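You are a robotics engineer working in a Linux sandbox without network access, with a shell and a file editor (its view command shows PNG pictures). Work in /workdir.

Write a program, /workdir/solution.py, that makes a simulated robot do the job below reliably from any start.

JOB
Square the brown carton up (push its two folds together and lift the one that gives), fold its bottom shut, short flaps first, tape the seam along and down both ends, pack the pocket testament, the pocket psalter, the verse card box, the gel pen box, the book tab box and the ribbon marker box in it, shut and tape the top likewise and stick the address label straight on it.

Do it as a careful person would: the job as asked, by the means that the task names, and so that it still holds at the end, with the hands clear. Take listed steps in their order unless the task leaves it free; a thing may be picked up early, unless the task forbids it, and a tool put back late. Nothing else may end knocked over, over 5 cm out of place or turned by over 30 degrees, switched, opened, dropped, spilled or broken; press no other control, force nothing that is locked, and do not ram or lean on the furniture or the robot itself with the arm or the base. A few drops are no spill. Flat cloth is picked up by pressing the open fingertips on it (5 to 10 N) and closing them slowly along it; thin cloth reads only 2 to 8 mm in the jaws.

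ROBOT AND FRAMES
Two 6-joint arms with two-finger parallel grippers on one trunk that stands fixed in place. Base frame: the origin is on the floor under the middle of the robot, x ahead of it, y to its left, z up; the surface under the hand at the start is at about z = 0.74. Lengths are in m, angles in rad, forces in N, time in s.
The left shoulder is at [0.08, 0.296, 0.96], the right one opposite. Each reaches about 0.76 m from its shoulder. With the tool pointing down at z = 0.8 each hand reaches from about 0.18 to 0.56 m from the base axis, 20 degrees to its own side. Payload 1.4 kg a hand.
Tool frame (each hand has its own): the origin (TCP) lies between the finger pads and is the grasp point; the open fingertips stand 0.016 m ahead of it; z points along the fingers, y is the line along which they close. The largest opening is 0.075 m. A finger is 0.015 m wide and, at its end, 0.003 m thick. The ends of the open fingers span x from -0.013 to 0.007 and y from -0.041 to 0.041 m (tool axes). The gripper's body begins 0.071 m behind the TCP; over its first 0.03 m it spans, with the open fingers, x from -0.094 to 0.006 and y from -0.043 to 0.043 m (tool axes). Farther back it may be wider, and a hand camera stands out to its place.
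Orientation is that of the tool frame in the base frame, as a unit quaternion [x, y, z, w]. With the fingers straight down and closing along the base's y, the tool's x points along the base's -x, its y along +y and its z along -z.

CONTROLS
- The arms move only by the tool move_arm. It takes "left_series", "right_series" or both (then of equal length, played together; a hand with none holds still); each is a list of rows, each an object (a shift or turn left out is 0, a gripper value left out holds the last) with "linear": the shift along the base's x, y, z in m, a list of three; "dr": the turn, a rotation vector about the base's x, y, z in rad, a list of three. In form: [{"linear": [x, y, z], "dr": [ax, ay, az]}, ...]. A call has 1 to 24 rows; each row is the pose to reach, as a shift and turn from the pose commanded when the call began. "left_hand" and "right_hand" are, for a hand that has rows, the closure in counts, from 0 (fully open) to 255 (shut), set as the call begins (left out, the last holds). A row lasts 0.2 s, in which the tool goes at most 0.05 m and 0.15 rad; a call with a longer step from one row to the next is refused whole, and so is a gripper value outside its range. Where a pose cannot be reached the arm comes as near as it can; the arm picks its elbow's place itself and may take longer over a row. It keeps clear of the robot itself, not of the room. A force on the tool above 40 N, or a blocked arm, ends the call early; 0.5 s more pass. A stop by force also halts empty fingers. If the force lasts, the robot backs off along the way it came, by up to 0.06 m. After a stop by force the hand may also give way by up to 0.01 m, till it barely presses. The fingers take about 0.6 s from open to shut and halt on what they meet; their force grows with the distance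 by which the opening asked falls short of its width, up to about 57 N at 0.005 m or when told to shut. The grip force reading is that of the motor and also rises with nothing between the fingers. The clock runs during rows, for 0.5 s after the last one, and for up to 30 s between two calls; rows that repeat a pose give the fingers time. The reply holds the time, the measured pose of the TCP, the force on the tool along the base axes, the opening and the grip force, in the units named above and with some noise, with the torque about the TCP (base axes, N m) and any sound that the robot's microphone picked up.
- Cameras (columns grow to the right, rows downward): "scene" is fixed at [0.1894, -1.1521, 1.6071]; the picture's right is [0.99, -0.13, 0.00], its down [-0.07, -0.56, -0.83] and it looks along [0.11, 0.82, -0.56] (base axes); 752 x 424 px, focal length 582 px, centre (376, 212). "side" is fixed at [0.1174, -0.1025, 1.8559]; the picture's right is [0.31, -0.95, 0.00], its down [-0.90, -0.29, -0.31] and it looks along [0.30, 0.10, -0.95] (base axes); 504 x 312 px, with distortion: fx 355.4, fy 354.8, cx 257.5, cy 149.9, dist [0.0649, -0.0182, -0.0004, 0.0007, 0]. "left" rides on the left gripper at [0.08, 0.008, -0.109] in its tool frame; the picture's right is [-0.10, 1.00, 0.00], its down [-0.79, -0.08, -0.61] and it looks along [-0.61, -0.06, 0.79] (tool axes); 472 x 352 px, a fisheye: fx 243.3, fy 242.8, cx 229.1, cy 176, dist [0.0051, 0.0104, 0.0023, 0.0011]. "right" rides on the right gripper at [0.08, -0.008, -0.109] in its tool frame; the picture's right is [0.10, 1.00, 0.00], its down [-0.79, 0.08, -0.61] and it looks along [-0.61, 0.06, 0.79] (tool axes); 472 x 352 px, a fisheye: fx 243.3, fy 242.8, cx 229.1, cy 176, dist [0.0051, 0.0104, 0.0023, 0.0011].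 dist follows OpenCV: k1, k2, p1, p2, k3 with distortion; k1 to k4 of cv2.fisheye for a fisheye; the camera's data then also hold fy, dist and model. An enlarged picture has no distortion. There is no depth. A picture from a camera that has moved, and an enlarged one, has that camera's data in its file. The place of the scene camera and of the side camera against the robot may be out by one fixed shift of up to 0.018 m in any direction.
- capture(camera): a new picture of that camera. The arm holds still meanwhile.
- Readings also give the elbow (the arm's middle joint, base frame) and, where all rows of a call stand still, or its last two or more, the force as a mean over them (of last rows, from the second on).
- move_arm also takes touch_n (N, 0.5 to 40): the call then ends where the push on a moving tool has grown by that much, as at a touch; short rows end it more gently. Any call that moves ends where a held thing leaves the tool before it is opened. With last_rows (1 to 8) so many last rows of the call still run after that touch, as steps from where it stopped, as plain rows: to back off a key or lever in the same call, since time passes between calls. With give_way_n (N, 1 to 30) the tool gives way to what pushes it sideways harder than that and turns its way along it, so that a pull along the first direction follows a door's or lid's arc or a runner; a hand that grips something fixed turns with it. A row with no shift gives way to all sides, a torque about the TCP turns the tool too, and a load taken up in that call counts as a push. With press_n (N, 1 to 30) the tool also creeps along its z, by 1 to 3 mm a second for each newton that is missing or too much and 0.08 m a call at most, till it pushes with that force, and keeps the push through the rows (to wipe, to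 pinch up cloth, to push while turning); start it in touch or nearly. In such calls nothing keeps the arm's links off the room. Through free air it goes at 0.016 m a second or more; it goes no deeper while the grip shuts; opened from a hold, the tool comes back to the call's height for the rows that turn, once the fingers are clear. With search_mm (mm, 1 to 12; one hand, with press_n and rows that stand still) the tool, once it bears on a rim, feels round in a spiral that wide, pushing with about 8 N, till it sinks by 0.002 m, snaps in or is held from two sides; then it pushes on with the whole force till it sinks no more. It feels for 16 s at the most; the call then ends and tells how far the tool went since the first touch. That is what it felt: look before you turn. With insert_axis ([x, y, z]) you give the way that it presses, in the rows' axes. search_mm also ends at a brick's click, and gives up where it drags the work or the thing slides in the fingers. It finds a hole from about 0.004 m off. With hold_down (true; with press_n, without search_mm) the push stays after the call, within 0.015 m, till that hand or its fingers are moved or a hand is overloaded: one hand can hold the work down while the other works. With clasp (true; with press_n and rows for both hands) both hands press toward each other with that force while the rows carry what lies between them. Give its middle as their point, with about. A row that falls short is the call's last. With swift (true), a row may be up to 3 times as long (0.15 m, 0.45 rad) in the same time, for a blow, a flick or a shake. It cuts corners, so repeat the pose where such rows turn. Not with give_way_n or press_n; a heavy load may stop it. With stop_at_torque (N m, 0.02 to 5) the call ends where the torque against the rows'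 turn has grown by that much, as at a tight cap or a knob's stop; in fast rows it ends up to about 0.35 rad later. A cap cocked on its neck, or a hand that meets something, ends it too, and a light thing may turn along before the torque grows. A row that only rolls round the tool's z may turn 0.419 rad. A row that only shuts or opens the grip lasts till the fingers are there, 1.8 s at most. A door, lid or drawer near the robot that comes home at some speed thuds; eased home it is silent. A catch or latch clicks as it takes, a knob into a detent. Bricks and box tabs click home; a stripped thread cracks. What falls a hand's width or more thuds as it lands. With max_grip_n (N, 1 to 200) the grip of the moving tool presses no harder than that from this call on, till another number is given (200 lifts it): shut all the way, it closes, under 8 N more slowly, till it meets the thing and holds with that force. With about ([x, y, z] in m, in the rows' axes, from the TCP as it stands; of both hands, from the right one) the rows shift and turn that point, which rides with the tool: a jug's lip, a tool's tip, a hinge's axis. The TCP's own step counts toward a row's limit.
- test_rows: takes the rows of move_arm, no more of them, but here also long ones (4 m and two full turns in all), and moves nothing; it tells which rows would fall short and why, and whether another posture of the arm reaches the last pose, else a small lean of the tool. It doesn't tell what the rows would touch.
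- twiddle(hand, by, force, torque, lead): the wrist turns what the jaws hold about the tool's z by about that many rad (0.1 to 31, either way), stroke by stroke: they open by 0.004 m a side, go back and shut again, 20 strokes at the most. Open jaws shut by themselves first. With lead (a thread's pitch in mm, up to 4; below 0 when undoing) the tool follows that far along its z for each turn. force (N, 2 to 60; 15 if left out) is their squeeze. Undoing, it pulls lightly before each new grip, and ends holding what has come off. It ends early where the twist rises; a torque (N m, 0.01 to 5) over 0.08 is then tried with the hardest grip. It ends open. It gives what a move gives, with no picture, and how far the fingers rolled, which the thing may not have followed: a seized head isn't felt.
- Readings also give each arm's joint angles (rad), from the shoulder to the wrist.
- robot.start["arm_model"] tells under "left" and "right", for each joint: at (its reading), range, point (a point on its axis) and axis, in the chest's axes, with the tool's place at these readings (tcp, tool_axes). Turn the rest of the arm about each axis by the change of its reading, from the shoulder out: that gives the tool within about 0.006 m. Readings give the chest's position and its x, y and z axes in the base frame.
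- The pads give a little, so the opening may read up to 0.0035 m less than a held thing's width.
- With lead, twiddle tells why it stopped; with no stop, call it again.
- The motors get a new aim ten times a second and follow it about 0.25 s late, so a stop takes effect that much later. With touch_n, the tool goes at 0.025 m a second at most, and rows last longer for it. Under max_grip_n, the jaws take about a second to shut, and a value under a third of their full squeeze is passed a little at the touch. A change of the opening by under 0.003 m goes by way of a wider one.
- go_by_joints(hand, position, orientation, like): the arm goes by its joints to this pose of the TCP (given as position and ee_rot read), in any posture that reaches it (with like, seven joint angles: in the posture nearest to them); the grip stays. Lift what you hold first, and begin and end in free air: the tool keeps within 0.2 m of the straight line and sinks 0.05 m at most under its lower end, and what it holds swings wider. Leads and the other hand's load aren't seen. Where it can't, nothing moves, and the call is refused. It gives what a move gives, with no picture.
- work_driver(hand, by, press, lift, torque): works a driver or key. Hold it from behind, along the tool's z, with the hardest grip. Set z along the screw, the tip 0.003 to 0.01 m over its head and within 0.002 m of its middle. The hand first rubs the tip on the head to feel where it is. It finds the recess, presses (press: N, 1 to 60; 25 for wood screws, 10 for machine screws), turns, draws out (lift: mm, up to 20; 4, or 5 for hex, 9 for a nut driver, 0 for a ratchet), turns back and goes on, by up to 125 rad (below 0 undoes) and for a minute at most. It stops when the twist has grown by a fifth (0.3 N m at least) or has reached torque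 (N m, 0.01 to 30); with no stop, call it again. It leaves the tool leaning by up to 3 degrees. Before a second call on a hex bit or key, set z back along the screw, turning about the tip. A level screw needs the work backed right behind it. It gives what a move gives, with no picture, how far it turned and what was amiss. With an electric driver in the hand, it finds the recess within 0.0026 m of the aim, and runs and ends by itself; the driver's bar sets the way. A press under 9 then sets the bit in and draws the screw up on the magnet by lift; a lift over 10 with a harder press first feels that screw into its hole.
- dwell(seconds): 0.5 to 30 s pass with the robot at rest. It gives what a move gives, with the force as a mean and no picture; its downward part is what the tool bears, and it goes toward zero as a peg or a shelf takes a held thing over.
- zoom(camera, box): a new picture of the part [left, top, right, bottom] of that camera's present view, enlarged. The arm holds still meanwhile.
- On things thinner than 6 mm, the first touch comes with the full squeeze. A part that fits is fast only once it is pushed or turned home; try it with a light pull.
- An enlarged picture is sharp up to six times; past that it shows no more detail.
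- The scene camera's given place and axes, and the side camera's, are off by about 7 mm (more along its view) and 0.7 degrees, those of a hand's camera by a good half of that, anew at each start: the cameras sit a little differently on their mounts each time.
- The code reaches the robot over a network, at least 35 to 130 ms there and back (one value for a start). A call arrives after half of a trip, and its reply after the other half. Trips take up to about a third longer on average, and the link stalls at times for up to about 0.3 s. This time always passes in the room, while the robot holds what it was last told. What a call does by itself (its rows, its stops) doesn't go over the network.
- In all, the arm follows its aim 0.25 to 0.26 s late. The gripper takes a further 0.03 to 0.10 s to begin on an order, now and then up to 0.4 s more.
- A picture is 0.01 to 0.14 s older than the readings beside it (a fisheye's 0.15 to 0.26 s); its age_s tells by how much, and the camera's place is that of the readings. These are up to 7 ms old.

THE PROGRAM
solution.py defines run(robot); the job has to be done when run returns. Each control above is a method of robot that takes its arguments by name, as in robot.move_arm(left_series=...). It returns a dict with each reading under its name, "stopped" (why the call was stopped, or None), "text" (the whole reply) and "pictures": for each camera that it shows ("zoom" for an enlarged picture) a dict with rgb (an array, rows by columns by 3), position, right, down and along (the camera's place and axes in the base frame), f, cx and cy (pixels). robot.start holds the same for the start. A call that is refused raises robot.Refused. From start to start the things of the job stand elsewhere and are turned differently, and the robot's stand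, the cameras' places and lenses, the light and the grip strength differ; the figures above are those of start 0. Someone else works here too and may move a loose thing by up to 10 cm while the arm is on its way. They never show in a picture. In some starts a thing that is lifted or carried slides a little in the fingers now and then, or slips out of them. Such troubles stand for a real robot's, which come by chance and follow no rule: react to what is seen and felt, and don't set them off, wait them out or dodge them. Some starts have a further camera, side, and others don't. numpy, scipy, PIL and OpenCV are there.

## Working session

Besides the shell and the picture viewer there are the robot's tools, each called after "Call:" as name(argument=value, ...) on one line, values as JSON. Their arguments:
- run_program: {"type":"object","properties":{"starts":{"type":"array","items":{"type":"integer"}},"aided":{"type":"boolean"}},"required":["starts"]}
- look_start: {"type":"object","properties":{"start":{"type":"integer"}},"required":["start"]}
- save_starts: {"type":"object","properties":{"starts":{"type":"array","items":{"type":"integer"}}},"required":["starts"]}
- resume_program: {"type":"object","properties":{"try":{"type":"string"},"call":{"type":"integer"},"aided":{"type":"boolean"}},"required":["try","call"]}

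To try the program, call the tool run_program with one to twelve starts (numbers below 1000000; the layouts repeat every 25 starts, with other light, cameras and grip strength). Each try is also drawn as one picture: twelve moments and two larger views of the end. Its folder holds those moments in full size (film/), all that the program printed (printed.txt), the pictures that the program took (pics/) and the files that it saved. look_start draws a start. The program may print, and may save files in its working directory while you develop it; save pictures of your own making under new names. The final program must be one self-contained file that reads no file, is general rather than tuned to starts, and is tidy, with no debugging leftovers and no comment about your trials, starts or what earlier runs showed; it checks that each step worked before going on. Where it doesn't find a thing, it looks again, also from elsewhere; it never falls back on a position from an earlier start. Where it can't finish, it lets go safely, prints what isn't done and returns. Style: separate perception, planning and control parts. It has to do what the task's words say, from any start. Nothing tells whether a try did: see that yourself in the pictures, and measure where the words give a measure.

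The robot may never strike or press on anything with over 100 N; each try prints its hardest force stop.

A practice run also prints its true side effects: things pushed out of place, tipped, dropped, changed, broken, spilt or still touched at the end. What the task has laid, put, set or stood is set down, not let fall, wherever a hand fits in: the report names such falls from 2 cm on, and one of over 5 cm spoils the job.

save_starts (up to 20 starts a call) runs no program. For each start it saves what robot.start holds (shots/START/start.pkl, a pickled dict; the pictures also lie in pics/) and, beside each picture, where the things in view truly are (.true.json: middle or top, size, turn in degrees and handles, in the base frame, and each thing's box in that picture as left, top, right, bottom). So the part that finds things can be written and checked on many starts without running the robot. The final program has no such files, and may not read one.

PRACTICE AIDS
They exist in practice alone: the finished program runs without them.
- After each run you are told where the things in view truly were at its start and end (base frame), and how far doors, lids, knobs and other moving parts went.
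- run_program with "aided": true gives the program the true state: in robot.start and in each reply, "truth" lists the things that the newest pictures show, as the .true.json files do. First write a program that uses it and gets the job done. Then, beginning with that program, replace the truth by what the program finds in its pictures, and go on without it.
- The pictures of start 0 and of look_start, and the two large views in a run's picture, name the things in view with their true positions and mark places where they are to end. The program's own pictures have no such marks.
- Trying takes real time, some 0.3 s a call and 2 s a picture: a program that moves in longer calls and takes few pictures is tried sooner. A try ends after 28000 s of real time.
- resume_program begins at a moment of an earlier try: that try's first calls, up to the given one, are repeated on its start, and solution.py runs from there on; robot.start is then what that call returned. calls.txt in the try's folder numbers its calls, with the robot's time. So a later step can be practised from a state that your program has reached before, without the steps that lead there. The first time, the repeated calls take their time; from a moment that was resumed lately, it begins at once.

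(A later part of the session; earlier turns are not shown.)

```bash
cd /workdir; cat src/00_head.py src/10_geometry.py src/20_arm.py src/30_things.py src/40_perception.py
```

```text
"""Set up, pack, tape and label a shipping carton with two arms.

The file has five parts: models (geometry, arms, things), perception, planning,
control, and the job, which strings the steps together and checks each of them.
Poses are 4 x 4 matrices in the base frame; a stack of them is a path. Lengths
are in metres and forces in newtons; angles are in degrees, except joint angles.
"""
from collections import namedtuple
from dataclasses import dataclass, field, replace
from functools import partial

import cv2
import numpy as np
from scipy.optimize import least_squares
from scipy.spatial.transform import Rotation

HANDS = ("left", "right")
SIDE = {"left": 1.0, "right": -1.0}
TABLE = 0.74


class Setback(Exception):
    """A step did not have its effect, or cannot be carried out."""
# ======================================================================================
# Models: geometry
# ======================================================================================

def vec(x=0.0, y=0.0, z=0.0):
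    return np.stack(np.broadcast_arrays(x, y, z), -1).astype(float)


def norm(v):
    return np.linalg.norm(v, axis=-1)


def unit(v):
    return v / (norm(v)[..., None] + 1e-12)


def identity(shape):
    T = np.empty(shape + (4, 4))
    T[...] = np.eye(4)
    return T


def shift(v):
    T = identity(np.shape(v)[:-1])
    T[..., :3, 3] = v
    return T


def at(x=0.0, y=0.0, z=0.0):
    return shift(vec(x, y, z))


def turn(axis, degrees):
    T = identity(np.shape(degrees))
    i, j = (axis + 1) % 3, (axis + 2) % 3
    T[..., i, i] = T[..., j, j] = cos(degrees)
    T[..., j, i] = sin(degrees)
    T[..., i, j] = -sin(degrees)
    return T


def Rx(degrees):
    return turn(0, degrees)


def Ry(degrees):
    return turn(1, degrees)


def Rz(degrees):
    return turn(2, degrees)


def sin(degrees):
    return np.sin(np.radians(degrees))


def cos(degrees):
    return np.cos(np.radians(degrees))


def twist(x):
    """The pose with shift x[:3] and rotation vector x[3:]."""
    x = np.array(x, float)
    T = shift(x[..., :3])
    T[..., :3, :3] = Rotation.from_rotvec(x[..., 3:]).as_matrix()
    return T


def inverse(T):
    U = identity(T.shape[:-2])
    U[..., :3, :3] = np.swapaxes(T[..., :3, :3], -1, -2)
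    U[..., :3, 3] = -rotate(U, origin(T))
    return U


def origin(T):
    return T[..., :3, 3]


def rotate(T, v):
    return (T[..., :3, :3] @ np.asarray(v, float)[..., None])[..., 0]


def place(T, points):
    """Points (n x 3) given in the frame T, in the frame that T is given in."""
    return np.asarray(points, float) @ np.swapaxes(T[..., :3, :3], -1, -2) + T[..., None, :3, 3]


def difference(A, B):
    """The shift and the rotation vector, in base axes, that lead from A to B."""
    R = B[..., :3, :3] @ np.swapaxes(A[..., :3, :3], -1, -2)
    return origin(B) - origin(A), Rotation.from_matrix(R).as_rotvec()


def blend(A, B, share):
    move, spin = difference(A, B)
    share = np.asarray(share, float)[..., None]
    T = shift(origin(A) + share * move)
    T[..., :3, :3] = Rotation.from_rotvec(share * spin).as_matrix() @ A[..., :3, :3]
    return T


def heading(T):
    return np.degrees(np.arctan2(T[..., 1, 0], T[..., 0, 0]))


def on_table(x, y, yaw=0.0):
    return at(x, y, TABLE) @ Rz(yaw)


def path(*poses):
    """Poses and paths joined into one path."""
    return np.concatenate([np.reshape(T, (-1, 4, 4)) for T in poses])


def subdivide(paths, step, spin):
    """Paths of equal length, cut alike into steps of at most step (m) and spin (rad)."""
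    steps = [difference(P[:-1], P[1:]) for P in paths.values()]
    need = np.max([np.maximum(norm(m) / step, norm(s) / spin) for m, s in steps], axis=0)
    counts = np.maximum(np.ceil(need), 1).astype(int)
    leg = np.repeat(np.arange(len(counts)), counts)
    share = np.concatenate([np.arange(1, n + 1) / n for n in counts])
    return {name: path(P[0], blend(P[leg], P[leg + 1], share)) for name, P in paths.items()}
# ======================================================================================
# Models: the arms
# ======================================================================================

DOWN = Ry(180)                      # fingers straight down, camera toward the robot
FROM_TIP = at(z=-0.015)             # the TCP as seen from the fingertips
FULL_OPENING = 0.075

JOINT_LOW = np.array([-2.583, -1.536, -1.536, -1.536, -1.536, -2.059])
JOINT_HIGH = np.array([2.583, 2.059, 1.483, 1.536, 1.536, 2.059])
JOINT_STIFFNESS = np.array([280, 280, 280, 13.5, 13.5, 12.0])          # N m / rad
JOINT_FLEX = np.radians([0, 0.1, 0.1, 0.5, 0.7, 0])                    # unread, per N m
JOINT_PLAY = np.radians([0, 0.25, 0.1, 0.1, 0.1, 0])
LINK_MASSES = ((1, (0, 0, 0.13), 1.4), (2, (0.12, 0, 0.05), 1.0), (3, (0.05, 0, 0.02), 0.45),
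               (4, (0.03, 0, 0), 0.4), (5, (0.08, 0, 0), 0.6))
LINK_OFFSETS = (at(0.02), at(z=0.264), at(0.245, 0, 0.06), at(0.074))
FLANGE = at(0.1663, 0, -0.044) @ Ry(90)


def arm_spheres():
    """Balls that cover an arm: link, centre, radius and the finger (-1, 0, 1) they ride on."""
    rods = [(0, (0, 0, -0.04), (0.01, 0, 0), 0.052, 2, 0),
            (1, (0, 0, 0.05), (0, 0, 0.264), 0.042, 5, 0),
            (2, (0.05, 0, 0.06), (0.245, 0, 0.06), 0.038, 6, 0),
            (3, (0.03, 0, 0.04), (0.03, 0, 0.04), 0.034, 1, 0),
            (3, (0.074, 0, 0.055), (0.074, 0, 0), 0.035, 3, 0),
            (6, (-0.044, 0, -0.14), (-0.044, 0, -0.1), 0.031, 3, 0),
            (6, (-0.083, -0.035, -0.08), (-0.083, 0.035, -0.08), 0.012, 4, 0),
            (6, (-0.005, -0.035, -0.08), (-0.005, 0.035, -0.08), 0.012, 4, 0),
            (6, (0.01, 0, -0.125), (0.06, 0, -0.125), 0.008, 4, 0),
            (6, (0.088, 0, -0.119), (0.088, 0, -0.119), 0.02, 1, 0)]
    for s in (-1, 1):
        rods += [(6, (0, s * 0.002, 0.011), (-0.002, s * 0.008, -0.022), 0.004, 4, s),
                 (6, (-0.004, s * 0.009, -0.036), (-0.004, s * 0.017, -0.06), 0.008, 3, s),
                 (6, (-0.02, s * 0.003, -0.006), (-0.078, s * 0.016, -0.062), 0.006, 5, s)]
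    balls = [(link, centre, radius, finger) for link, a, b, radius, count, finger in rods
             for centre in np.linspace(a, b, count)]
    return [np.array(column) for column in zip(*balls)]


BALL_LINK, BALL_CENTRE, BALL_RADIUS, BALL_FINGER = arm_spheres()
MOVING_BALLS = np.flatnonzero(BALL_LINK > 0)
BODY_BALLS = np.flatnonzero((BALL_LINK > 0) & ((BALL_FINGER == 0) | (BALL_CENTRE[:, 2] < -0.03)))
LIMB_BALLS = np.flatnonzero(BALL_LINK <= 2)[:-1]
TOOL_BALLS = np.flatnonzero(BALL_LINK == 6)[3:]


class Arm:
    """One arm's kinematics, with the errors by which it differs from its readings.

    errors: six joint offsets, the twist of the arm's foot and the twist of its camera.
    """

    ERROR_SPREAD = np.r_[np.radians([1, 1, 1, 3, 3, 3]), [0.012] * 3, np.radians([0.6, 0.6, 0.01]),
                         [0.004] * 3, np.radians([0.4] * 3)]

    def __init__(self, hand, errors=np.zeros(18)):
        self.hand = hand
        self.errors = errors
        self.foot = at(0.06, 0.3 * SIDE[hand], 0.96)
        self.misplacement = self.foot @ twist(errors[6:12]) @ inverse(self.foot)
        self.camera_twist = twist(errors[12:])

    def frames(self, q):
        """The nominal frames of the six links and of the tool."""
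        a = np.degrees(np.moveaxis(q, -1, 0))
        frames = [self.foot @ Rz(a[0])]
        for offset, joint in zip(LINK_OFFSETS, (Ry(a[1]), Ry(a[2]), Ry(a[3]), Rz(-a[4]))):
            frames.append(frames[-1] @ offset @ joint)
        frames.append(frames[-1] @ Rx(a[5]))
        return frames + [frames[-1] @ FLANGE]

    def solve(self, T):
        """Nominal joint angles for a tool pose, and the reach that is left (negative: too far)."""
        wrist = inverse(self.foot) @ T @ inverse(FLANGE)
        x, y, z = np.moveaxis(origin(wrist), -1, 0)
        q1 = np.arctan2(y, x)
        M = Rz(-np.degrees(q1)) @ wrist
        q5 = -np.arcsin(np.clip(M[..., 1, 0], -1, 1))
        pitch = np.arctan2(-M[..., 2, 0], M[..., 0, 0])
        q6 = np.arctan2(-M[..., 1, 2], M[..., 1, 1])
        out, up = np.hypot(x, y) - 0.02 - 0.074 * np.cos(pitch), z + 0.074 * np.sin(pitch)
        upper, fore, span = 0.264, np.hypot(0.245, 0.06), np.hypot(out, up)
        bend = np.arccos(np.clip((span ** 2 - upper ** 2 - fore ** 2) / (2 * upper * fore), -1, 1))
        q2 = np.arctan2(out, up) - np.arctan2(fore * np.sin(bend), upper + fore * np.cos(bend))
        q3 = bend - np.arctan2(0.245, 0.06)
        q4 = (pitch - q2 - q3 + np.pi) % (2 * np.pi) - np.pi
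        return np.stack([q1, q2, q3, q4, q5, q6], -1), upper + fore - span

    @staticmethod
    def torques(frames, link, point, force):
        """The joint torques of a force (base axes) at a point of a link."""
        spot = origin(frames[link]) + rotate(frames[link], point)
        torque = np.zeros(spot.shape[:-1] + (6,))
        for joint, (axis, sign) in enumerate(((2, 1), (1, 1), (1, 1), (1, 1), (2, -1), (0, 1))):
            if joint <= link:
                moment = np.cross(spot - origin(frames[joint]), force)
                torque[..., joint] = sign * (frames[joint][..., :3, axis] * moment).sum(-1)
        return torque

    def sag(self, q):
        """How far the arm's weight bends the joints beyond their readings."""
        frames = self.frames(q)
        load = sum(self.torques(frames, link, centre, (0, 0, -9.81 * mass))
                   for link, centre, mass in LINK_MASSES)
        return JOINT_FLEX * load + JOINT_PLAY * np.tanh(load / 0.05)

    def tool(self, q, sag=None):
        """Where the tool truly is when the joints read q."""
        sag = self.sag(q) if sag is None else sag
        return self.misplacement @ self.frames(q + self.errors[:6] + sag)[-1]

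    def posture(self, T):
        """The joint readings, sag aside, of a true tool pose, and their room (rad) to a limit."""
        q, slack = self.solve(inverse(self.misplacement) @ T)
        q = q - self.errors[:6]
        room = np.minimum(q - JOINT_LOW, JOINT_HIGH - q).min(-1)
        return q, np.minimum(room, 8 * slack)

    def true(self, reading):
        return self.tool(self.solve(reading)[0])

    def reading(self, T):
        """The pose to command so that the tool truly gets to T, within the joints' ranges."""
        q = self.posture(T)[0]
        q = np.clip(q - self.sag(q), JOINT_LOW + 0.01, JOINT_HIGH - 0.01)
        q[..., 2] = np.maximum(q[..., 2], -1.15)
        return self.frames(q)[-1]

    def pressing(self, T, force, point=(0, 0, 0.015)):
        """The pose to aim at so that the soft arm, held up at T, exerts the force there."""
        q = self.solve(inverse(self.misplacement) @ T)[0]
        frames = self.frames(q)
        bent = self.frames(q + self.torques(frames, 6, point, force) / JOINT_STIFFNESS)
        return T @ inverse(frames[-1]) @ bent[-1]

    def balls(self, q, opening, true=True):
        """The centres of the covering balls, truly or as the robot's own checks see them."""
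        frames = np.stack(self.frames(q + self.errors[:6] if true else q), -3)
        frames = (self.misplacement @ frames if true else frames)[..., BALL_LINK, :, :]
        return origin(frames) + rotate(frames, BALL_CENTRE + vec(y=BALL_FINGER * opening / 2))
# ======================================================================================
# Models: the things of the job
# ======================================================================================

# A convex part of a thing; its form is "box", "drum" (round about z) or "sheet" (thin in z).
Solid = namedtuple("Solid", "pose half colour form", defaults=(None, "box"))

UNIT_BOX = np.array([(x, y, z) for z in (-1, 1) for x in (-1, 1) for y in (-1, 1)], float)
UNIT_DRUM = np.array([(cos(a), sin(a), z) for z in (-1, 1) for a in range(0, 360, 12)])


def corners_of(solid):
    return place(solid.pose, solid.half * (UNIT_DRUM if solid.form == "drum" else UNIT_BOX))


BOARD = 0.0033
HALF_LENGTH, HALF_WIDTH = 0.1117, 0.0767        # to the middle of the walls' board
LONG_HINGE, SHORT_HINGE = 0.051, 0.0475         # flap hinges, from half the carton's height
FLAP = 0.075
FLAT = 2.3                                      # the wall angle of the carton as it comes

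# Length, width, height and colour of what is to be packed.
ITEMS = {"pocket testament": (0.088, 0.056, 0.024, "maroon"),
         "pocket psalter": (0.084, 0.054, 0.018, "blue"),
         "verse card box": (0.088, 0.052, 0.024, "green"),
         "gel pen box": (0.145, 0.044, 0.022, "orange"),
         "book tab box": (0.070, 0.040, 0.020, "pink"),
         "ribbon marker box": (0.100, 0.036, 0.020, "purple")}


@dataclass(frozen=True)
class Carton:
    """The carton's state.

    ground: the frame on the table under the middle of its lowest wall or end, y along its length.
    tumbles: quarter turns about y from lying with its bottom toward the robot.
    wall: the angle of the short walls, 90 when squared.
    bottom, top: the angles of the flaps on the front, left, back and right walls, 90 when shut.
    """

    ground: np.ndarray
    tumbles: int = 0
    wall: float = FLAT
    bottom: tuple = (0, 0, 0, 0)
    top: tuple = (0, 0, 0, 0)

    @property
    def middle(self):
        """The level frame in the middle of the squared carton."""
        lying = HALF_WIDTH + BOARD / 2
        heights = (lying, LONG_HINGE + FLAP, lying, LONG_HINGE + BOARD / 2 + 0.0005)
        return self.ground @ at(z=heights[self.tumbles])

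    @property
    def mouth(self):
        """The level frame on the middle of the upper end's seam."""
        return self.middle @ at(z=LONG_HINGE + BOARD / 2)

    @property
    def upper_flaps(self):
        """The angles of the near, far, left and right flaps of the end that is up."""
        front, left, back, right = self.bottom if self.tumbles == 1 else self.top
        return (front, back, left, right) if self.tumbles == 1 else (back, front, left, right)

    def with_upper_flaps(self, near, far, left, right):
        if self.tumbles == 1:
            return replace(self, bottom=(near, left, far, right))
        return replace(self, top=(far, left, near, right))

    def solids(self):
        body = self.middle @ Ry(90 * self.tumbles)
        rise = 2 * HALF_WIDTH * vec(0, -cos(self.wall), sin(self.wall))
        rise[2] += BOARD * max(0.0, cos(self.wall)) ** 8
        right, left = vec(0, -HALF_LENGTH, -HALF_WIDTH), vec(0, HALF_LENGTH, -HALF_WIDTH)
        corners = [right, left, left + rise, right + rise, right]
        parts = []
        for i in range(4):
            run = corners[i + 1] - corners[i]
            slope = np.degrees(np.arctan2(run[2], run[1]))
            wall = body @ shift(corners[i] + run / 2) @ Rx(slope)
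            hinge, half = (LONG_HINGE, SHORT_HINGE)[i % 2], norm(run) / 2 - BOARD / 2
            parts.append(Solid(wall, vec(hinge, half, BOARD / 2), "card", "sheet"))
            for end, angle in ((-1, self.bottom[i]), (1, self.top[i])):
                flap = wall @ at(end * hinge) @ Ry(-end * angle) @ at(end * FLAP / 2)
                parts.append(Solid(flap, vec(FLAP / 2, half - 0.003, BOARD / 2), "card", "sheet"))
        return parts


def item_solids(name, ground):
    """An item lying on the frame ground, its length along x."""
    *size, colour = ITEMS[name]
    return [Solid(ground @ at(z=size[2] / 2), np.array(size) / 2, colour)]


# The gun's frame lies in the middle of its roller: x from the handle toward the roller, z along
# the roller (up as it lies on the table). It lays tape while it travels toward its -y.
ROLLER = 0.012
GUN_HALF_WIDTH = 0.029
GUN_HANDLE_Y = 0.0335
GUN_HANDLE_THICKNESS = 0.022
GUN_WEIGHT, GUN_BALANCE = 4.5, (-0.125, 0.05, 0)


def gun_solids(gun):
    return [Solid(gun @ at(-0.233, GUN_HANDLE_Y), vec(0.062, 0.011, 0.015), "red"),
            Solid(gun @ at(-0.1055, 0.0605), vec(0.053, 0.053, 0.024), "tape", "drum"),
            Solid(gun, vec(ROLLER, ROLLER, 0.024), "tape", "drum"),
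            Solid(gun @ at(-0.036, 0.04) @ Rz(-62), vec(0.052, 0.001, 0.024), "tape")]


LABEL_HEIGHT = 0.075                # of the feeder's top over the table


def label_solids(label):
    """The label, its length along x."""
    return [Solid(label, vec(0.05, 0.031, 0.0002), "white", "sheet")]


def feeder_solids(label):
    return [Solid(label @ at(0.04, 0, -LABEL_HEIGHT / 2), vec(0.06, 0.047, LABEL_HEIGHT / 2))]


STAND = [Solid(at(0.0, 0, 0.829), vec(0.152, 0.455, 0.042)), Solid(at(-0.07, 0, 1.3), vec(0.04, 0.04, 0.45))]


def fixed_solids(flat):
    """The table, and a slanted keep-out zone behind the flat carton, where the sheet leans."""
    x, y, _ = origin(flat.ground @ at(y=-HALF_WIDTH))
    return [Solid(at(0.6, 0, TABLE - 0.1), vec(1.0, 1.5, 0.1)),
            Solid(on_table(x + 0.165, y) @ Ry(25) @ at(0.1, 0, 0.15), vec(0.1, 0.17, 0.15))]


@dataclass
class World:
    """All that the program believes about the robot and the table."""

    arms: dict = field(default_factory=lambda: {hand: Arm(hand) for hand in HANDS})
    aim: dict = field(default_factory=dict)         # hand -> commanded pose, as the robot reads
    opening: dict = field(default_factory=lambda: dict.fromkeys(HANDS, FULL_OPENING))
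    load: dict = field(default_factory=dict)        # hand -> held solids, in the tool frame
    fixed: list = field(default_factory=list)
    items: dict = field(default_factory=dict)       # name -> ground frame, while on the table
    packed: dict = field(default_factory=dict)      # name -> ground frame, once in the carton
    carton: Carton = None
    gun: np.ndarray = None                          # while it lies on the table
    feeder: np.ndarray = None                       # the label's frame on its feeder

    def tool(self, hand):
        return self.arms[hand].true(self.aim[hand])

    def obstacles(self):
        groups = {name: item_solids(name, ground) for name, ground in self.items.items()}
        groups["table"], groups["fixed"] = self.fixed[:1], self.fixed[1:]
        groups["packed"] = [s for name, ground in self.packed.items() for s in item_solids(name, ground)]
        for name, state, solids in (("carton", self.carton, Carton.solids),
                                    ("gun", self.gun, gun_solids),
                                    ("feeder", self.feeder, feeder_solids)):
            if state is not None:
                groups[name] = solids(state)
        return groups
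def tool_reading(reply, hand):
    T = shift(reply[f"{hand}_position"])
    T[:3, :3] = Rotation.from_quat(reply[f"{hand}_ee_rot"]).as_matrix()
    return T
```

```bash
cd /workdir; cat src/50_planning.py src/52_plan_carton.py
```

```text
# ======================================================================================
# Planning: clearances, routes and the tuning of manoeuvres
# ======================================================================================

@dataclass
class Move:
    """Paths of one or both hands, played together."""

    paths: dict
    step: float = 0.04                                  # the longest shift in one row
    rest: int = 0                                       # rows of standing still at the end
    opening: dict = field(default_factory=dict)         # set as the move begins
    touch: tuple = ()                                   # what fingertips and load may touch
    ignore: tuple = ()                                  # what moves along, or is gone by then

    def of(self, hand):
        """One hand's share of the move."""
        return replace(self, paths={hand: self.paths[hand]},
                       opening={h: width for h, width in self.opening.items() if h == hand})


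def gaps(centres, radii, solids):
    """The clearance between balls (... x n x 3) and the nearest solid."""
    nearest = np.full(centres.shape[:-1], 1.0)
    for solid in solids:
        local = np.abs((centres - origin(solid.pose)) @ solid.pose[:3, :3])
        if solid.form == "drum":
            local = vec(np.hypot(local[..., 0], local[..., 1]), 0, local[..., 2])
        beyond = local - solid.half
        nearest = np.minimum(nearest, norm(np.maximum(beyond, 0)) + np.minimum(beyond.max(-1), 0))
    return nearest - radii


def ball_gaps(a, a_radii, b, b_radii):
    squares = (a * a).sum(-1)[..., None] + (b * b).sum(-1)[..., None, :]
    distances = np.sqrt(np.maximum(squares - 2 * a @ np.swapaxes(b, -1, -2), 0))
    return (distances - a_radii[:, None] - b_radii).min((-1, -2))


def filling_balls(solids):
    centres, radii = [np.zeros((0, 3))], []
    for solid in solids:
        radius = max(solid.half.min(), 0.01)
        spans = np.maximum(solid.half - radius, 0) * (0.8 if solid.form == "drum" else 1.0)
        axes = [np.linspace(-span, span, 1 + int(np.ceil(span / radius / 1.5))) for span in spans]
        grid = np.stack(np.meshgrid(*axes), -1).reshape(-1, 3)
        centres.append(place(solid.pose, grid))
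        radii += [radius] * len(grid)
    return np.concatenate(centres), np.array(radii)


class Planner:
    """Rates moves by their room: 1 or more is comfortable, under 0 collides or is out of reach."""

    JOINT_ROOM, FREE_ROOM, WORK_ROOM, ARM_ROOM, SELF_ROOM = 0.1, 0.02, 0.008, 0.05, 0.02

    def __init__(self, world):
        self.world = world
        self.obstacles = world.obstacles()
        self.loads = {hand: filling_balls(world.load.get(hand, ())) for hand in HANDS}
        self.tools = {hand: world.tool(hand) for hand in HANDS}
        self.random = np.random.default_rng(0)

    def rooms(self, move, tools, opening):
        """The room of each pose (columns) in each respect (rows)."""
        near = [s for name, group in self.obstacles.items() for s in group
                if name in move.touch and name not in move.ignore]
        far = [s for name, group in self.obstacles.items() for s in group
               if name not in move.touch + move.ignore]
        rows, true, nominal = [], [], []
        for hand, arm in self.world.arms.items():
            poses = path(move.paths.get(hand, tools[hand]))
            q, joint_room = arm.posture(poses)
            load, load_radii = self.loads[hand]
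            balls = np.concatenate([arm.balls(q, opening[hand]), place(poses, load)], 1)
            radii = np.r_[BALL_RADIUS, load_radii]
            true += [balls, radii]
            nominal += [arm.balls(q, opening[hand], true=False), BALL_RADIUS]
            if hand in move.paths:
                held = np.arange(len(BALL_RADIUS), len(radii))
                whole, body, limb, tool = ((balls[:, part], radii[part]) for part in (
                    np.r_[MOVING_BALLS, held], BODY_BALLS, LIMB_BALLS, np.r_[TOOL_BALLS, held]))
                free = np.c_[gaps(*whole, far + STAND), gaps(*nominal[-2:], STAND)[:, MOVING_BALLS]]
                rows += [joint_room / self.JOINT_ROOM, free.min(-1) / self.FREE_ROOM,
                         gaps(*body, near).min(-1) / self.WORK_ROOM,
                         ball_gaps(*limb, *tool) / self.SELF_ROOM]
        return np.array(rows + [np.minimum(ball_gaps(*true), ball_gaps(*nominal)) / self.ARM_ROOM])

    def rate(self, moves):
        """The least room of a manoeuvre, and a cost that sums up what is lacking."""
        tools, opening = dict(self.tools), dict(self.world.opening)
        least = []
        for move in moves.values():
            opening.update(move.opening)
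            least += list(self.rooms(move, tools, opening).min(1))
            tools.update({hand: path(poses)[-1] for hand, poses in move.paths.items()})
        return min(least), (np.maximum(1 - np.array(least), 0) ** 2).sum()

    def descend(self, rate, starts, spread, low, high, rounds):
        """Random descent on the cost until the room is comfortable; gives room and argument."""
        room, cost, best = min(((*rate(x), x) for x in starts), key=lambda result: result[1])
        for _ in range(rounds):
            if room >= 0.95:
                break
            chosen = self.random.random(len(best)) < max(0.4, 1.5 / len(best))
            size = 10 ** self.random.uniform(-1.3, 0)
            x = np.clip(best + size * chosen * self.random.normal(0, spread, len(best)), low, high)
            result = rate(x)
            if result[1] < cost:
                (room, cost), best = result, x
        return room, best

    def tune(self, build, rounds=250, **ranges):
        """The manoeuvre build(**values) with most room; ranges are (preferred, low, high)."""
        preferred, low, high = np.array(list(ranges.values()), float).T

        def rate(x):
            room, cost = self.rate(build(**dict(zip(ranges, x))))
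            return room, cost + 0.3 * (((x - preferred) / (high - low)) ** 2).sum()

        room, best = self.descend(rate, [preferred], (high - low) / 2, low, high, rounds)
        values = dict(zip(ranges, best))
        return Plan(room, values, build(**values))

    def route(self, hand, goal, opening):
        """A path through free air from where the hand is to the goal."""
        arm = self.world.arms[hand]
        first, last = arm.posture(path(self.tools[hand], goal))[0]
        opening = {**self.world.opening, hand: max(opening, self.world.opening[hand])}
        ends = self.rooms(Move({hand: path(self.tools[hand], goal)}), self.tools, opening)

        def through(vias):
            corners = np.vstack([first, vias.reshape(2, 6), last])
            marks = np.r_[0, np.cumsum(np.abs(np.diff(corners, axis=0) * LEVERS).max(1) + 1e-6)]
            along = np.linspace(0, marks[-1], 2 + int(marks[-1] / 0.02))
            q = np.stack([np.interp(along, marks, joint) for joint in corners.T], 1)
            return arm.tool(q, sag=0.0), along

        def rate(vias):
            poses, along = through(vias)
            # Close to the ends no more room is asked for than the ends themselves have.
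            asked = np.minimum(ends[:, :1] + 6 * along, ends[:, 1:] + 6 * (along[-1] - along))
            room = self.rooms(Move({hand: poses}), self.tools, opening) + 1 - np.minimum(asked, 1)
            return room.min(), (np.maximum(1 - room, 0) ** 2).sum() + along[-1]

        straight = np.linspace(first, last, 4)[1:3]
        starts = [(straight + lift * RAISE).ravel() for lift in (0, 0.2, 0.4, 0.7)]
        low, high = np.tile(JOINT_LOW + 0.1, 2), np.tile(JOINT_HIGH - 0.1, 2)
        room, vias = self.descend(rate, np.clip(starts, low, high), 0.6, low, high, 500)
        if room < 0.4:
            raise Setback(f"the {hand} hand has no free way")
        return through(vias)[0][1:]


Plan = namedtuple("Plan", "room values moves")
LEVERS = np.array([0.45, 0.45, 0.35, 0.25, 0.2, 0.15])      # how far a joint's turn moves the hand
RAISE = np.array([0, -1.0, 0, 0, 0, 0])                     # the joint motion that lifts the hand

GAZE = at(0.08, 0, -0.109) @ Ry(-17)        # the middle of what a hand's camera sees past the fingers


def plan_look(world, hand, target, distance, tilt, swing=0.0, roll=0.0):
    """Aim a hand's camera at a point, tilted from the vertical and swung out of the arm's plane."""
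    outward = target - origin(world.arms[hand].foot)
    bearing = np.degrees(np.arctan2(outward[1], outward[0]))

    def build(distance, tilt, swing, roll):
        gaze = shift(target) @ Rz(bearing + swing) @ Ry(-tilt) @ DOWN @ at(z=-distance) @ Rz(roll)
        return {"hover": Move({hand: gaze @ inverse(GAZE)})}

    return Planner(world).tune(build, distance=(distance, distance - 0.06, distance + 0.1),
                               tilt=(tilt, tilt - 35, tilt + 35), swing=(swing, swing - 35, swing + 35),
                               roll=(roll, roll - 30, roll + 30))
# ======================================================================================
# Planning: squaring, tumbling and shutting the carton
# ======================================================================================

WORK_PLACE = (0.40, -0.05, 3.0)     # x, y and yaw at which both hands reach the carton best
LEFT_FOLD = 0.114
CLASP = 11.0
FLAP_PUSH = 9.5
FLANKS = {"left": (-0.69, 0.17, -0.7), "right": (0, -0.15, -0.99)}     # in the tool frame
ROOF = 48                           # the angle at which folded long flaps come to rest
OVERFOLD = 153                      # a flap bent this far springs back to level


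def wall_corner(angle):
    """Where the right fold is (y, z) when the short walls stand at that angle."""
    return -0.108 - 0.15 * cos(angle), 0.003 + 0.15 * sin(angle)


def brace(ground, pitch, y=LEFT_FOLD, z=0.0):
    """The left hand's shut fingers, set on the table against the left fold."""
    return ground @ at(0, y, z + 0.005 * sin(pitch)) @ Rx(-35) @ Ry(-pitch) @ DOWN @ at(y=0.002) @ FROM_TIP


def prop(ground, y, z, roll, pitch, depth=0.0):
    """The right hand's shut fingers, their flank against the right fold."""
    return ground @ at(0, y, z) @ Rx(roll) @ Ry(-pitch) @ DOWN @ at(0, -0.003 - 0.18 * depth, depth) @ FROM_TIP


def plan_crack(world):
    """Push the folds together, ever harder, while lifting the right one; then work the creases."""
    ground, (left, right) = world.carton.ground, world.arms.values()
    work = dict(touch=("table",), ignore=("carton",))

    def build(left_pitch, right_pitch):
        def squeeze(lift, force):
            push = rotate(ground, unit(vec(0, 0.37, -lift - 0.005))) * force
            return {"left": left.pressing(brace(ground, left_pitch), -push),
                    "right": right.pressing(prop(ground, -0.256, 0.004 + lift, -5, right_pitch), push)}

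        angle = np.r_[15:76:5, 70:29:-10]
        force = np.r_[np.interp(angle[:13], [15, 30, 50], [18, 12, 5]), [1] * 5]
        y, z = wall_corner(angle)
        push = rotate(ground, unit(vec(0, LEFT_FOLD - y, 0.003 - z))) * force[:, None]
        share = (angle - 15) / 75
        arc = prop(ground, y - 0.001, z, -5 - 10 * share, right_pitch + (12 - right_pitch / 2) * share,
                   0.004 - 0.002 * share)
        return {"hover": Move({"left": brace(ground, left_pitch, 0.125, 0.05),
                               "right": prop(ground, -0.275, 0.06, 0, right_pitch)},
                              opening=dict.fromkeys(HANDS, 0.0)),
                "lower": Move({"left": brace(ground, left_pitch, z=0.012),
                               "right": prop(ground, -0.272, 0.004, 0, right_pitch)}, 0.02, **work),
                "brace": Move({"left": brace(ground, left_pitch, z=-0.001)}, 0.004, 1, **work),
                "meet": Move({"right": prop(ground, -0.253, 0.004, 0, right_pitch)}, 0.005, 1, **work),
                "load": Move(squeeze(0, 6), 0.008, **work),
                "lift": Move(squeeze(0.025, 14), 0.008, **work),
                "crack": Move(squeeze(0.025, 24), 0.006, 1, **work),
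                "crease": Move({"left": left.pressing(brace(ground, left_pitch, z=0 * z), -push * (1, 1, 0)),
                                "right": right.pressing(arc, push)}, 0.016, **work),
                "free": Move({"right": shift(rotate(ground, vec(0, -0.015, [0, 0.05]))) @ arc[-1]}, **work)}

    return Planner(world).tune(build, left_pitch=(0, 0, 25), right_pitch=(0, 0, 25))


def plan_raise(world):
    """Straddle the lifted fold and carry it past upright, so that it springs back square."""
    start, (left, right) = world.carton.ground, world.arms.values()
    first = world.carton.wall
    work = dict(touch=("table",), ignore=("carton",))

    def build(slide, left_pitch, right_pitch):
        end = on_table(start[0, 3], start[1, 3] - slide)

        def fork(ground, angle, roll, lift=0.0, back=0.0):
            y, z = wall_corner(angle)
            return (ground @ at(0, y + 0.043 - back, z + 0.002 + lift) @ Rx(roll) @ Ry(-right_pitch)
                    @ DOWN @ at(-0.004, -0.025) @ FROM_TIP)

        def over(angle, down, sideways=0.0):
            tool = fork(end, angle, np.interp(angle, [100, 135], [25, 10]))
            return {"right": right.pressing(tool, vec(0, sideways, -down))}

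        up = np.linspace(first, 100, 24)
        ground = blend(start, end, np.interp(up, [55, 92], [0, 1]))
        lift = np.interp(up, [45, 55, 92, 100], [0, 0.008, 0.008, 0])
        push = rotate(ground, vec(y=np.interp(up, [30, 50, 90], [2, 6, 4])))
        carry = fork(ground, up, 25, 0.005 + lift, np.interp(up, [60, 90], [-0.008, 0]))
        on, back = np.arange(103, 137, 3), np.arange(135, 89, -5)
        return {"hover": Move({"right": fork(start, first, 25, 0.04, 0.01)}, opening={"right": 0.05}, **work),
                "lower": Move({"right": fork(start, first, 25, 0.005, 0.01)}, 0.02, **work),
                "raise": Move({"left": left.pressing(brace(ground, left_pitch, z=lift), -push),
                               "right": right.pressing(carry, push)}, 0.01, 1, **work),
                "pin": Move(over(101, 13, 2.5), 0.005, 1, **work),
                "clear": Move({"left": at(0, [0.015, 0.05, 0.16], [0.015, 0.1, 0.14])
                               @ brace(end, left_pitch)}, **work),
                "over": Move(over(on, np.interp(on, [100, 135], [13, 10]),
                                  np.interp(on, [100, 120], [2.5, 0])), 0.012, 22, **work),
                "back": Move(over(back, np.interp(back, [90, 135], [1, 5])), 0.015, **work),
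                "free": Move({"right": at(0, [-0.02, -0.1], 0.045) @ over(90, 0)["right"]}, 0.015, **work)}

    wanted = float(np.clip(start[1, 3] - WORK_PLACE[1], 0.04, 0.07))
    return Planner(world).tune(build, slide=(wanted, 0.02, 0.09), left_pitch=(0, 0, 25),
                               right_pitch=(10, 5, 25))


def plan_tumble(world, zone):
    """Clasp the carton by its short walls and give it a quarter turn, top away from the robot.

    zone: the least and greatest x, then y, at which it may be set down.
    """
    carton = world.carton
    wall = HALF_LENGTH + BOARD / 2
    work = dict(ignore=("carton",))

    def build(x, y, yaw, height, left_dip, right_dip, left_cone, right_cone, cone_gain):
        goal = replace(carton, ground=on_table(x, y, yaw), tumbles=carton.tumbles + 1)
        grasps = {"left": (left_dip, left_cone), "right": (right_dip, right_cone)}

        def hands(share, gap=0.0, force=0.0, lift=0.0):
            share = np.asarray(share, float)
            body = at(z=lift) @ blend(carton.middle, goal.middle, share) @ Ry(90 * share)
            paths = {}
            for hand, (dip, cone) in grasps.items():
                s = SIDE[hand]
                tool = (body @ at(0, s * (wall + np.asarray(gap)), height) @ Ry(dip - 90)
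                        @ Rx(s * (cone + cone_gain * share - 90)) @ Rz(90 * s) @ DOWN
                        @ at(-0.006) @ FROM_TIP)
                paths[hand] = world.arms[hand].pressing(tool, rotate(body, vec(y=-s * force)))
            return paths

        share = np.linspace(0, 1, 7)
        corners = np.concatenate([corners_of(solid) for solid in carton.solids()])
        swept = place(blend(carton.middle, goal.middle, share) @ Ry(90 * share)
                      @ inverse(carton.middle), corners)
        lift = TABLE + 0.02 - swept[..., 2].min(1)
        return {"hover": Move(hands(0, 0.03, lift=0.02), opening=dict.fromkeys(HANDS, 0.057)),
                "near": Move(hands(0, 0.012), 0.02, **work),
                "clasp": Move(hands(0, force=CLASP), 0.006, 2, **work),
                "turn": Move(hands(share, force=CLASP, lift=lift), 0.015, **work),
                "land": Move(hands(1, force=CLASP, lift=-0.001), 0.004, 1, **work),
                "free": Move(hands([1, 1], [0.015, 0.03], lift=[0.003, 0.03]), 0.012, **work)}

    x, y = np.clip(WORK_PLACE[:2], zone[::2], zone[1::2])
    standing = carton.tumbles % 2
    return Planner(world).tune(
        build, 400, x=(x, *zone[:2]), y=(y, *zone[2:]), yaw=(WORK_PLACE[2], -3, 8),
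        height=(0.005, -0.01, 0.012) if standing else (0.03, 0.01, 0.042),
        left_dip=(38, 10, 65), right_dip=(28, 10, 65), left_cone=(35, 25, 50),
        right_cone=(35, 25, 50), cone_gain=(5, -5, 20))


def on_short_flap(world, hand, angle, force=0.0, x=-0.015, radius=0.05, attitude=None):
    """A fingertip on the outside of the short flap on the hand's side."""
    s, angle, middle = SIDE[hand], np.asarray(angle, float), world.carton.middle
    along, out = vec(0, -s * sin(angle), cos(angle)), vec(0, s * cos(angle), sin(angle))
    spot = vec(x, s * HALF_LENGTH, SHORT_HINGE) + radius * along + 0.003 * out
    if attitude is None:
        attitude = Rx(-s * np.interp(angle, [0, 110, OVERFOLD], [42, 24, 8])) @ Ry(-11)
    push = -rotate(middle, out) * (np.clip(angle / 30, 0, 1) * force)[..., None]
    return world.arms[hand].pressing(middle @ shift(spot) @ attitude @ DOWN @ FROM_TIP, push)


def plan_short_flaps(world):
    """Fold the short flaps in.

    A short flap stays level only if it is bent far into the carton. Over the goods there is no
    room for that, so there the right one is pinned down until the near flap covers it.
    """
    work = dict(ignore=("carton", "packed"))
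    left, right = (partial(on_short_flap, world, hand) for hand in HANDS)
    fold, bend, back = np.linspace(-5, 108, 10), np.linspace(117, OVERFOLD, 5), [130, 110, 90, 90]
    out = at(z=[0, 0, 0, 0.105])

    def build(pin_x, pin_lean):
        moves = {"hover": Move({"left": at(y=0.03) @ left(0), "right": at(y=-0.03) @ right(0)},
                               opening=dict.fromkeys(HANDS, 0.0)),
                 "fold": Move({"left": left(fold, 3.5), "right": right(fold, 3.5)}, 0.01, **work)}
        if not world.packed:
            return {**moves,
                    "bend": Move({"left": left(bend, 3.5), "right": right(bend, 3.5)}, 0.012, 25, **work),
                    "out": Move({"left": out @ left(back), "right": out @ right(back)}, 0.03, **work)}
        pin = partial(right, x=pin_x, radius=0.055, attitude=Rx(pin_lean) @ Ry(-5) @ Rz(90))
        return {**moves,
                "bend": Move({"left": left(bend, 3.5)}, 0.012, 25, **work),
                "out": Move({"left": out @ left(back), "right": at(z=[0, 0, 0.04, 0.08]) @ right([80, 55, 55, 55])},
                            0.03, **work),
                "turn": Move({"right": at(z=[0.08, 0]) @ pin(52)}, **work),
                "pin": Move({"right": pin([70, 90, 109, 109], [0, 2, 3, 12])}, 0.012, **work),
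                "unpin": Move({"right": at(z=[0.01, 0.06, 0.125]) @ pin(109)}, 0.02, **work)}

    return Planner(world).tune(build, 30, pin_x=(0.028, 0.02, 0.04), pin_lean=(25, 12, 38))


def on_long_flap(world, hand, y, attitude, angle, force=0.0):
    """The left fingers on the near long flap, or the right ones on the far one.

    A fingertip would slide down a steep flap and shove the carton away. So a slanted flank of the
    fingers bears on the free edge, until the flap is flat enough for the tip to take over.
    """
    s, angle, middle = SIDE[hand], np.asarray(angle, float), world.carton.middle
    along, out = vec(s * sin(angle), 0, cos(angle)), vec(-s * cos(angle), 0, sin(angle))
    flank = unit(rotate(attitude, FLANKS[hand]) * (1, 0, 1))
    overlap = np.interp(angle, [0, 25], [0.032, 0.022])[..., None]
    tip = FLAP * along - overlap * flank + vec(-s * 0.004, 0, 0.003)
    tip += out * np.maximum(0.003 - (tip * out).sum(-1, keepdims=True), 0)
    steep = np.maximum(np.degrees(np.arccos(flank[..., 2])) - 8, angle)
    push = vec(s * cos(steep), 0, -sin(steep)) * (np.clip(angle / 18, 0, 1) * force)[..., None]
    tool = middle @ at(-s * HALF_WIDTH, y, LONG_HINGE) @ shift(tip) @ attitude @ FROM_TIP
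    return world.arms[hand].pressing(tool, rotate(middle, push))


def plan_long_flaps(world):
    """Fold the long flaps down; they spring back to lean toward each other like a roof."""
    work = dict(ignore=("carton", "packed"))

    def build(near_pitch, near_lean, far_pitch, far_lean):
        def hands(angle, force=0.0, lift=0.0):
            pitch = np.interp(angle, [45, 90], [near_pitch, 25])
            near = on_long_flap(world, "left", 0.012, Rx(-near_lean) @ Ry(-pitch) @ DOWN, angle, force)
            far = on_long_flap(world, "right", -0.025, Rx(far_lean) @ Ry(-far_pitch) @ Rz(20) @ DOWN,
                               angle, force * np.interp(angle, [35, 55], [0.75, 1]))
            return {"left": at(z=lift) @ near, "right": at(z=lift) @ far}

        return {"hover": Move(hands(-12, lift=0.045), opening=dict.fromkeys(HANDS, 0.0)),
                "lower": Move(hands(-12), 0.015, **work),
                "fold": Move(hands(np.linspace(0, 90, 11), FLAP_PUSH), 0.008, **work),
                "press": Move(hands(90, FLAP_PUSH + 5), 0.008, 20, **work),
                "free": Move(hands([75, 60, 45, 35, 35], lift=[0, 0, 0, 0.01, 0.06]), 0.015, **work)}

    return Planner(world).tune(build, 100, near_pitch=(3, -3, 9), near_lean=(46, 38, 54),
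                               far_pitch=(32, 26, 38), far_lean=(52, 45, 60))
```

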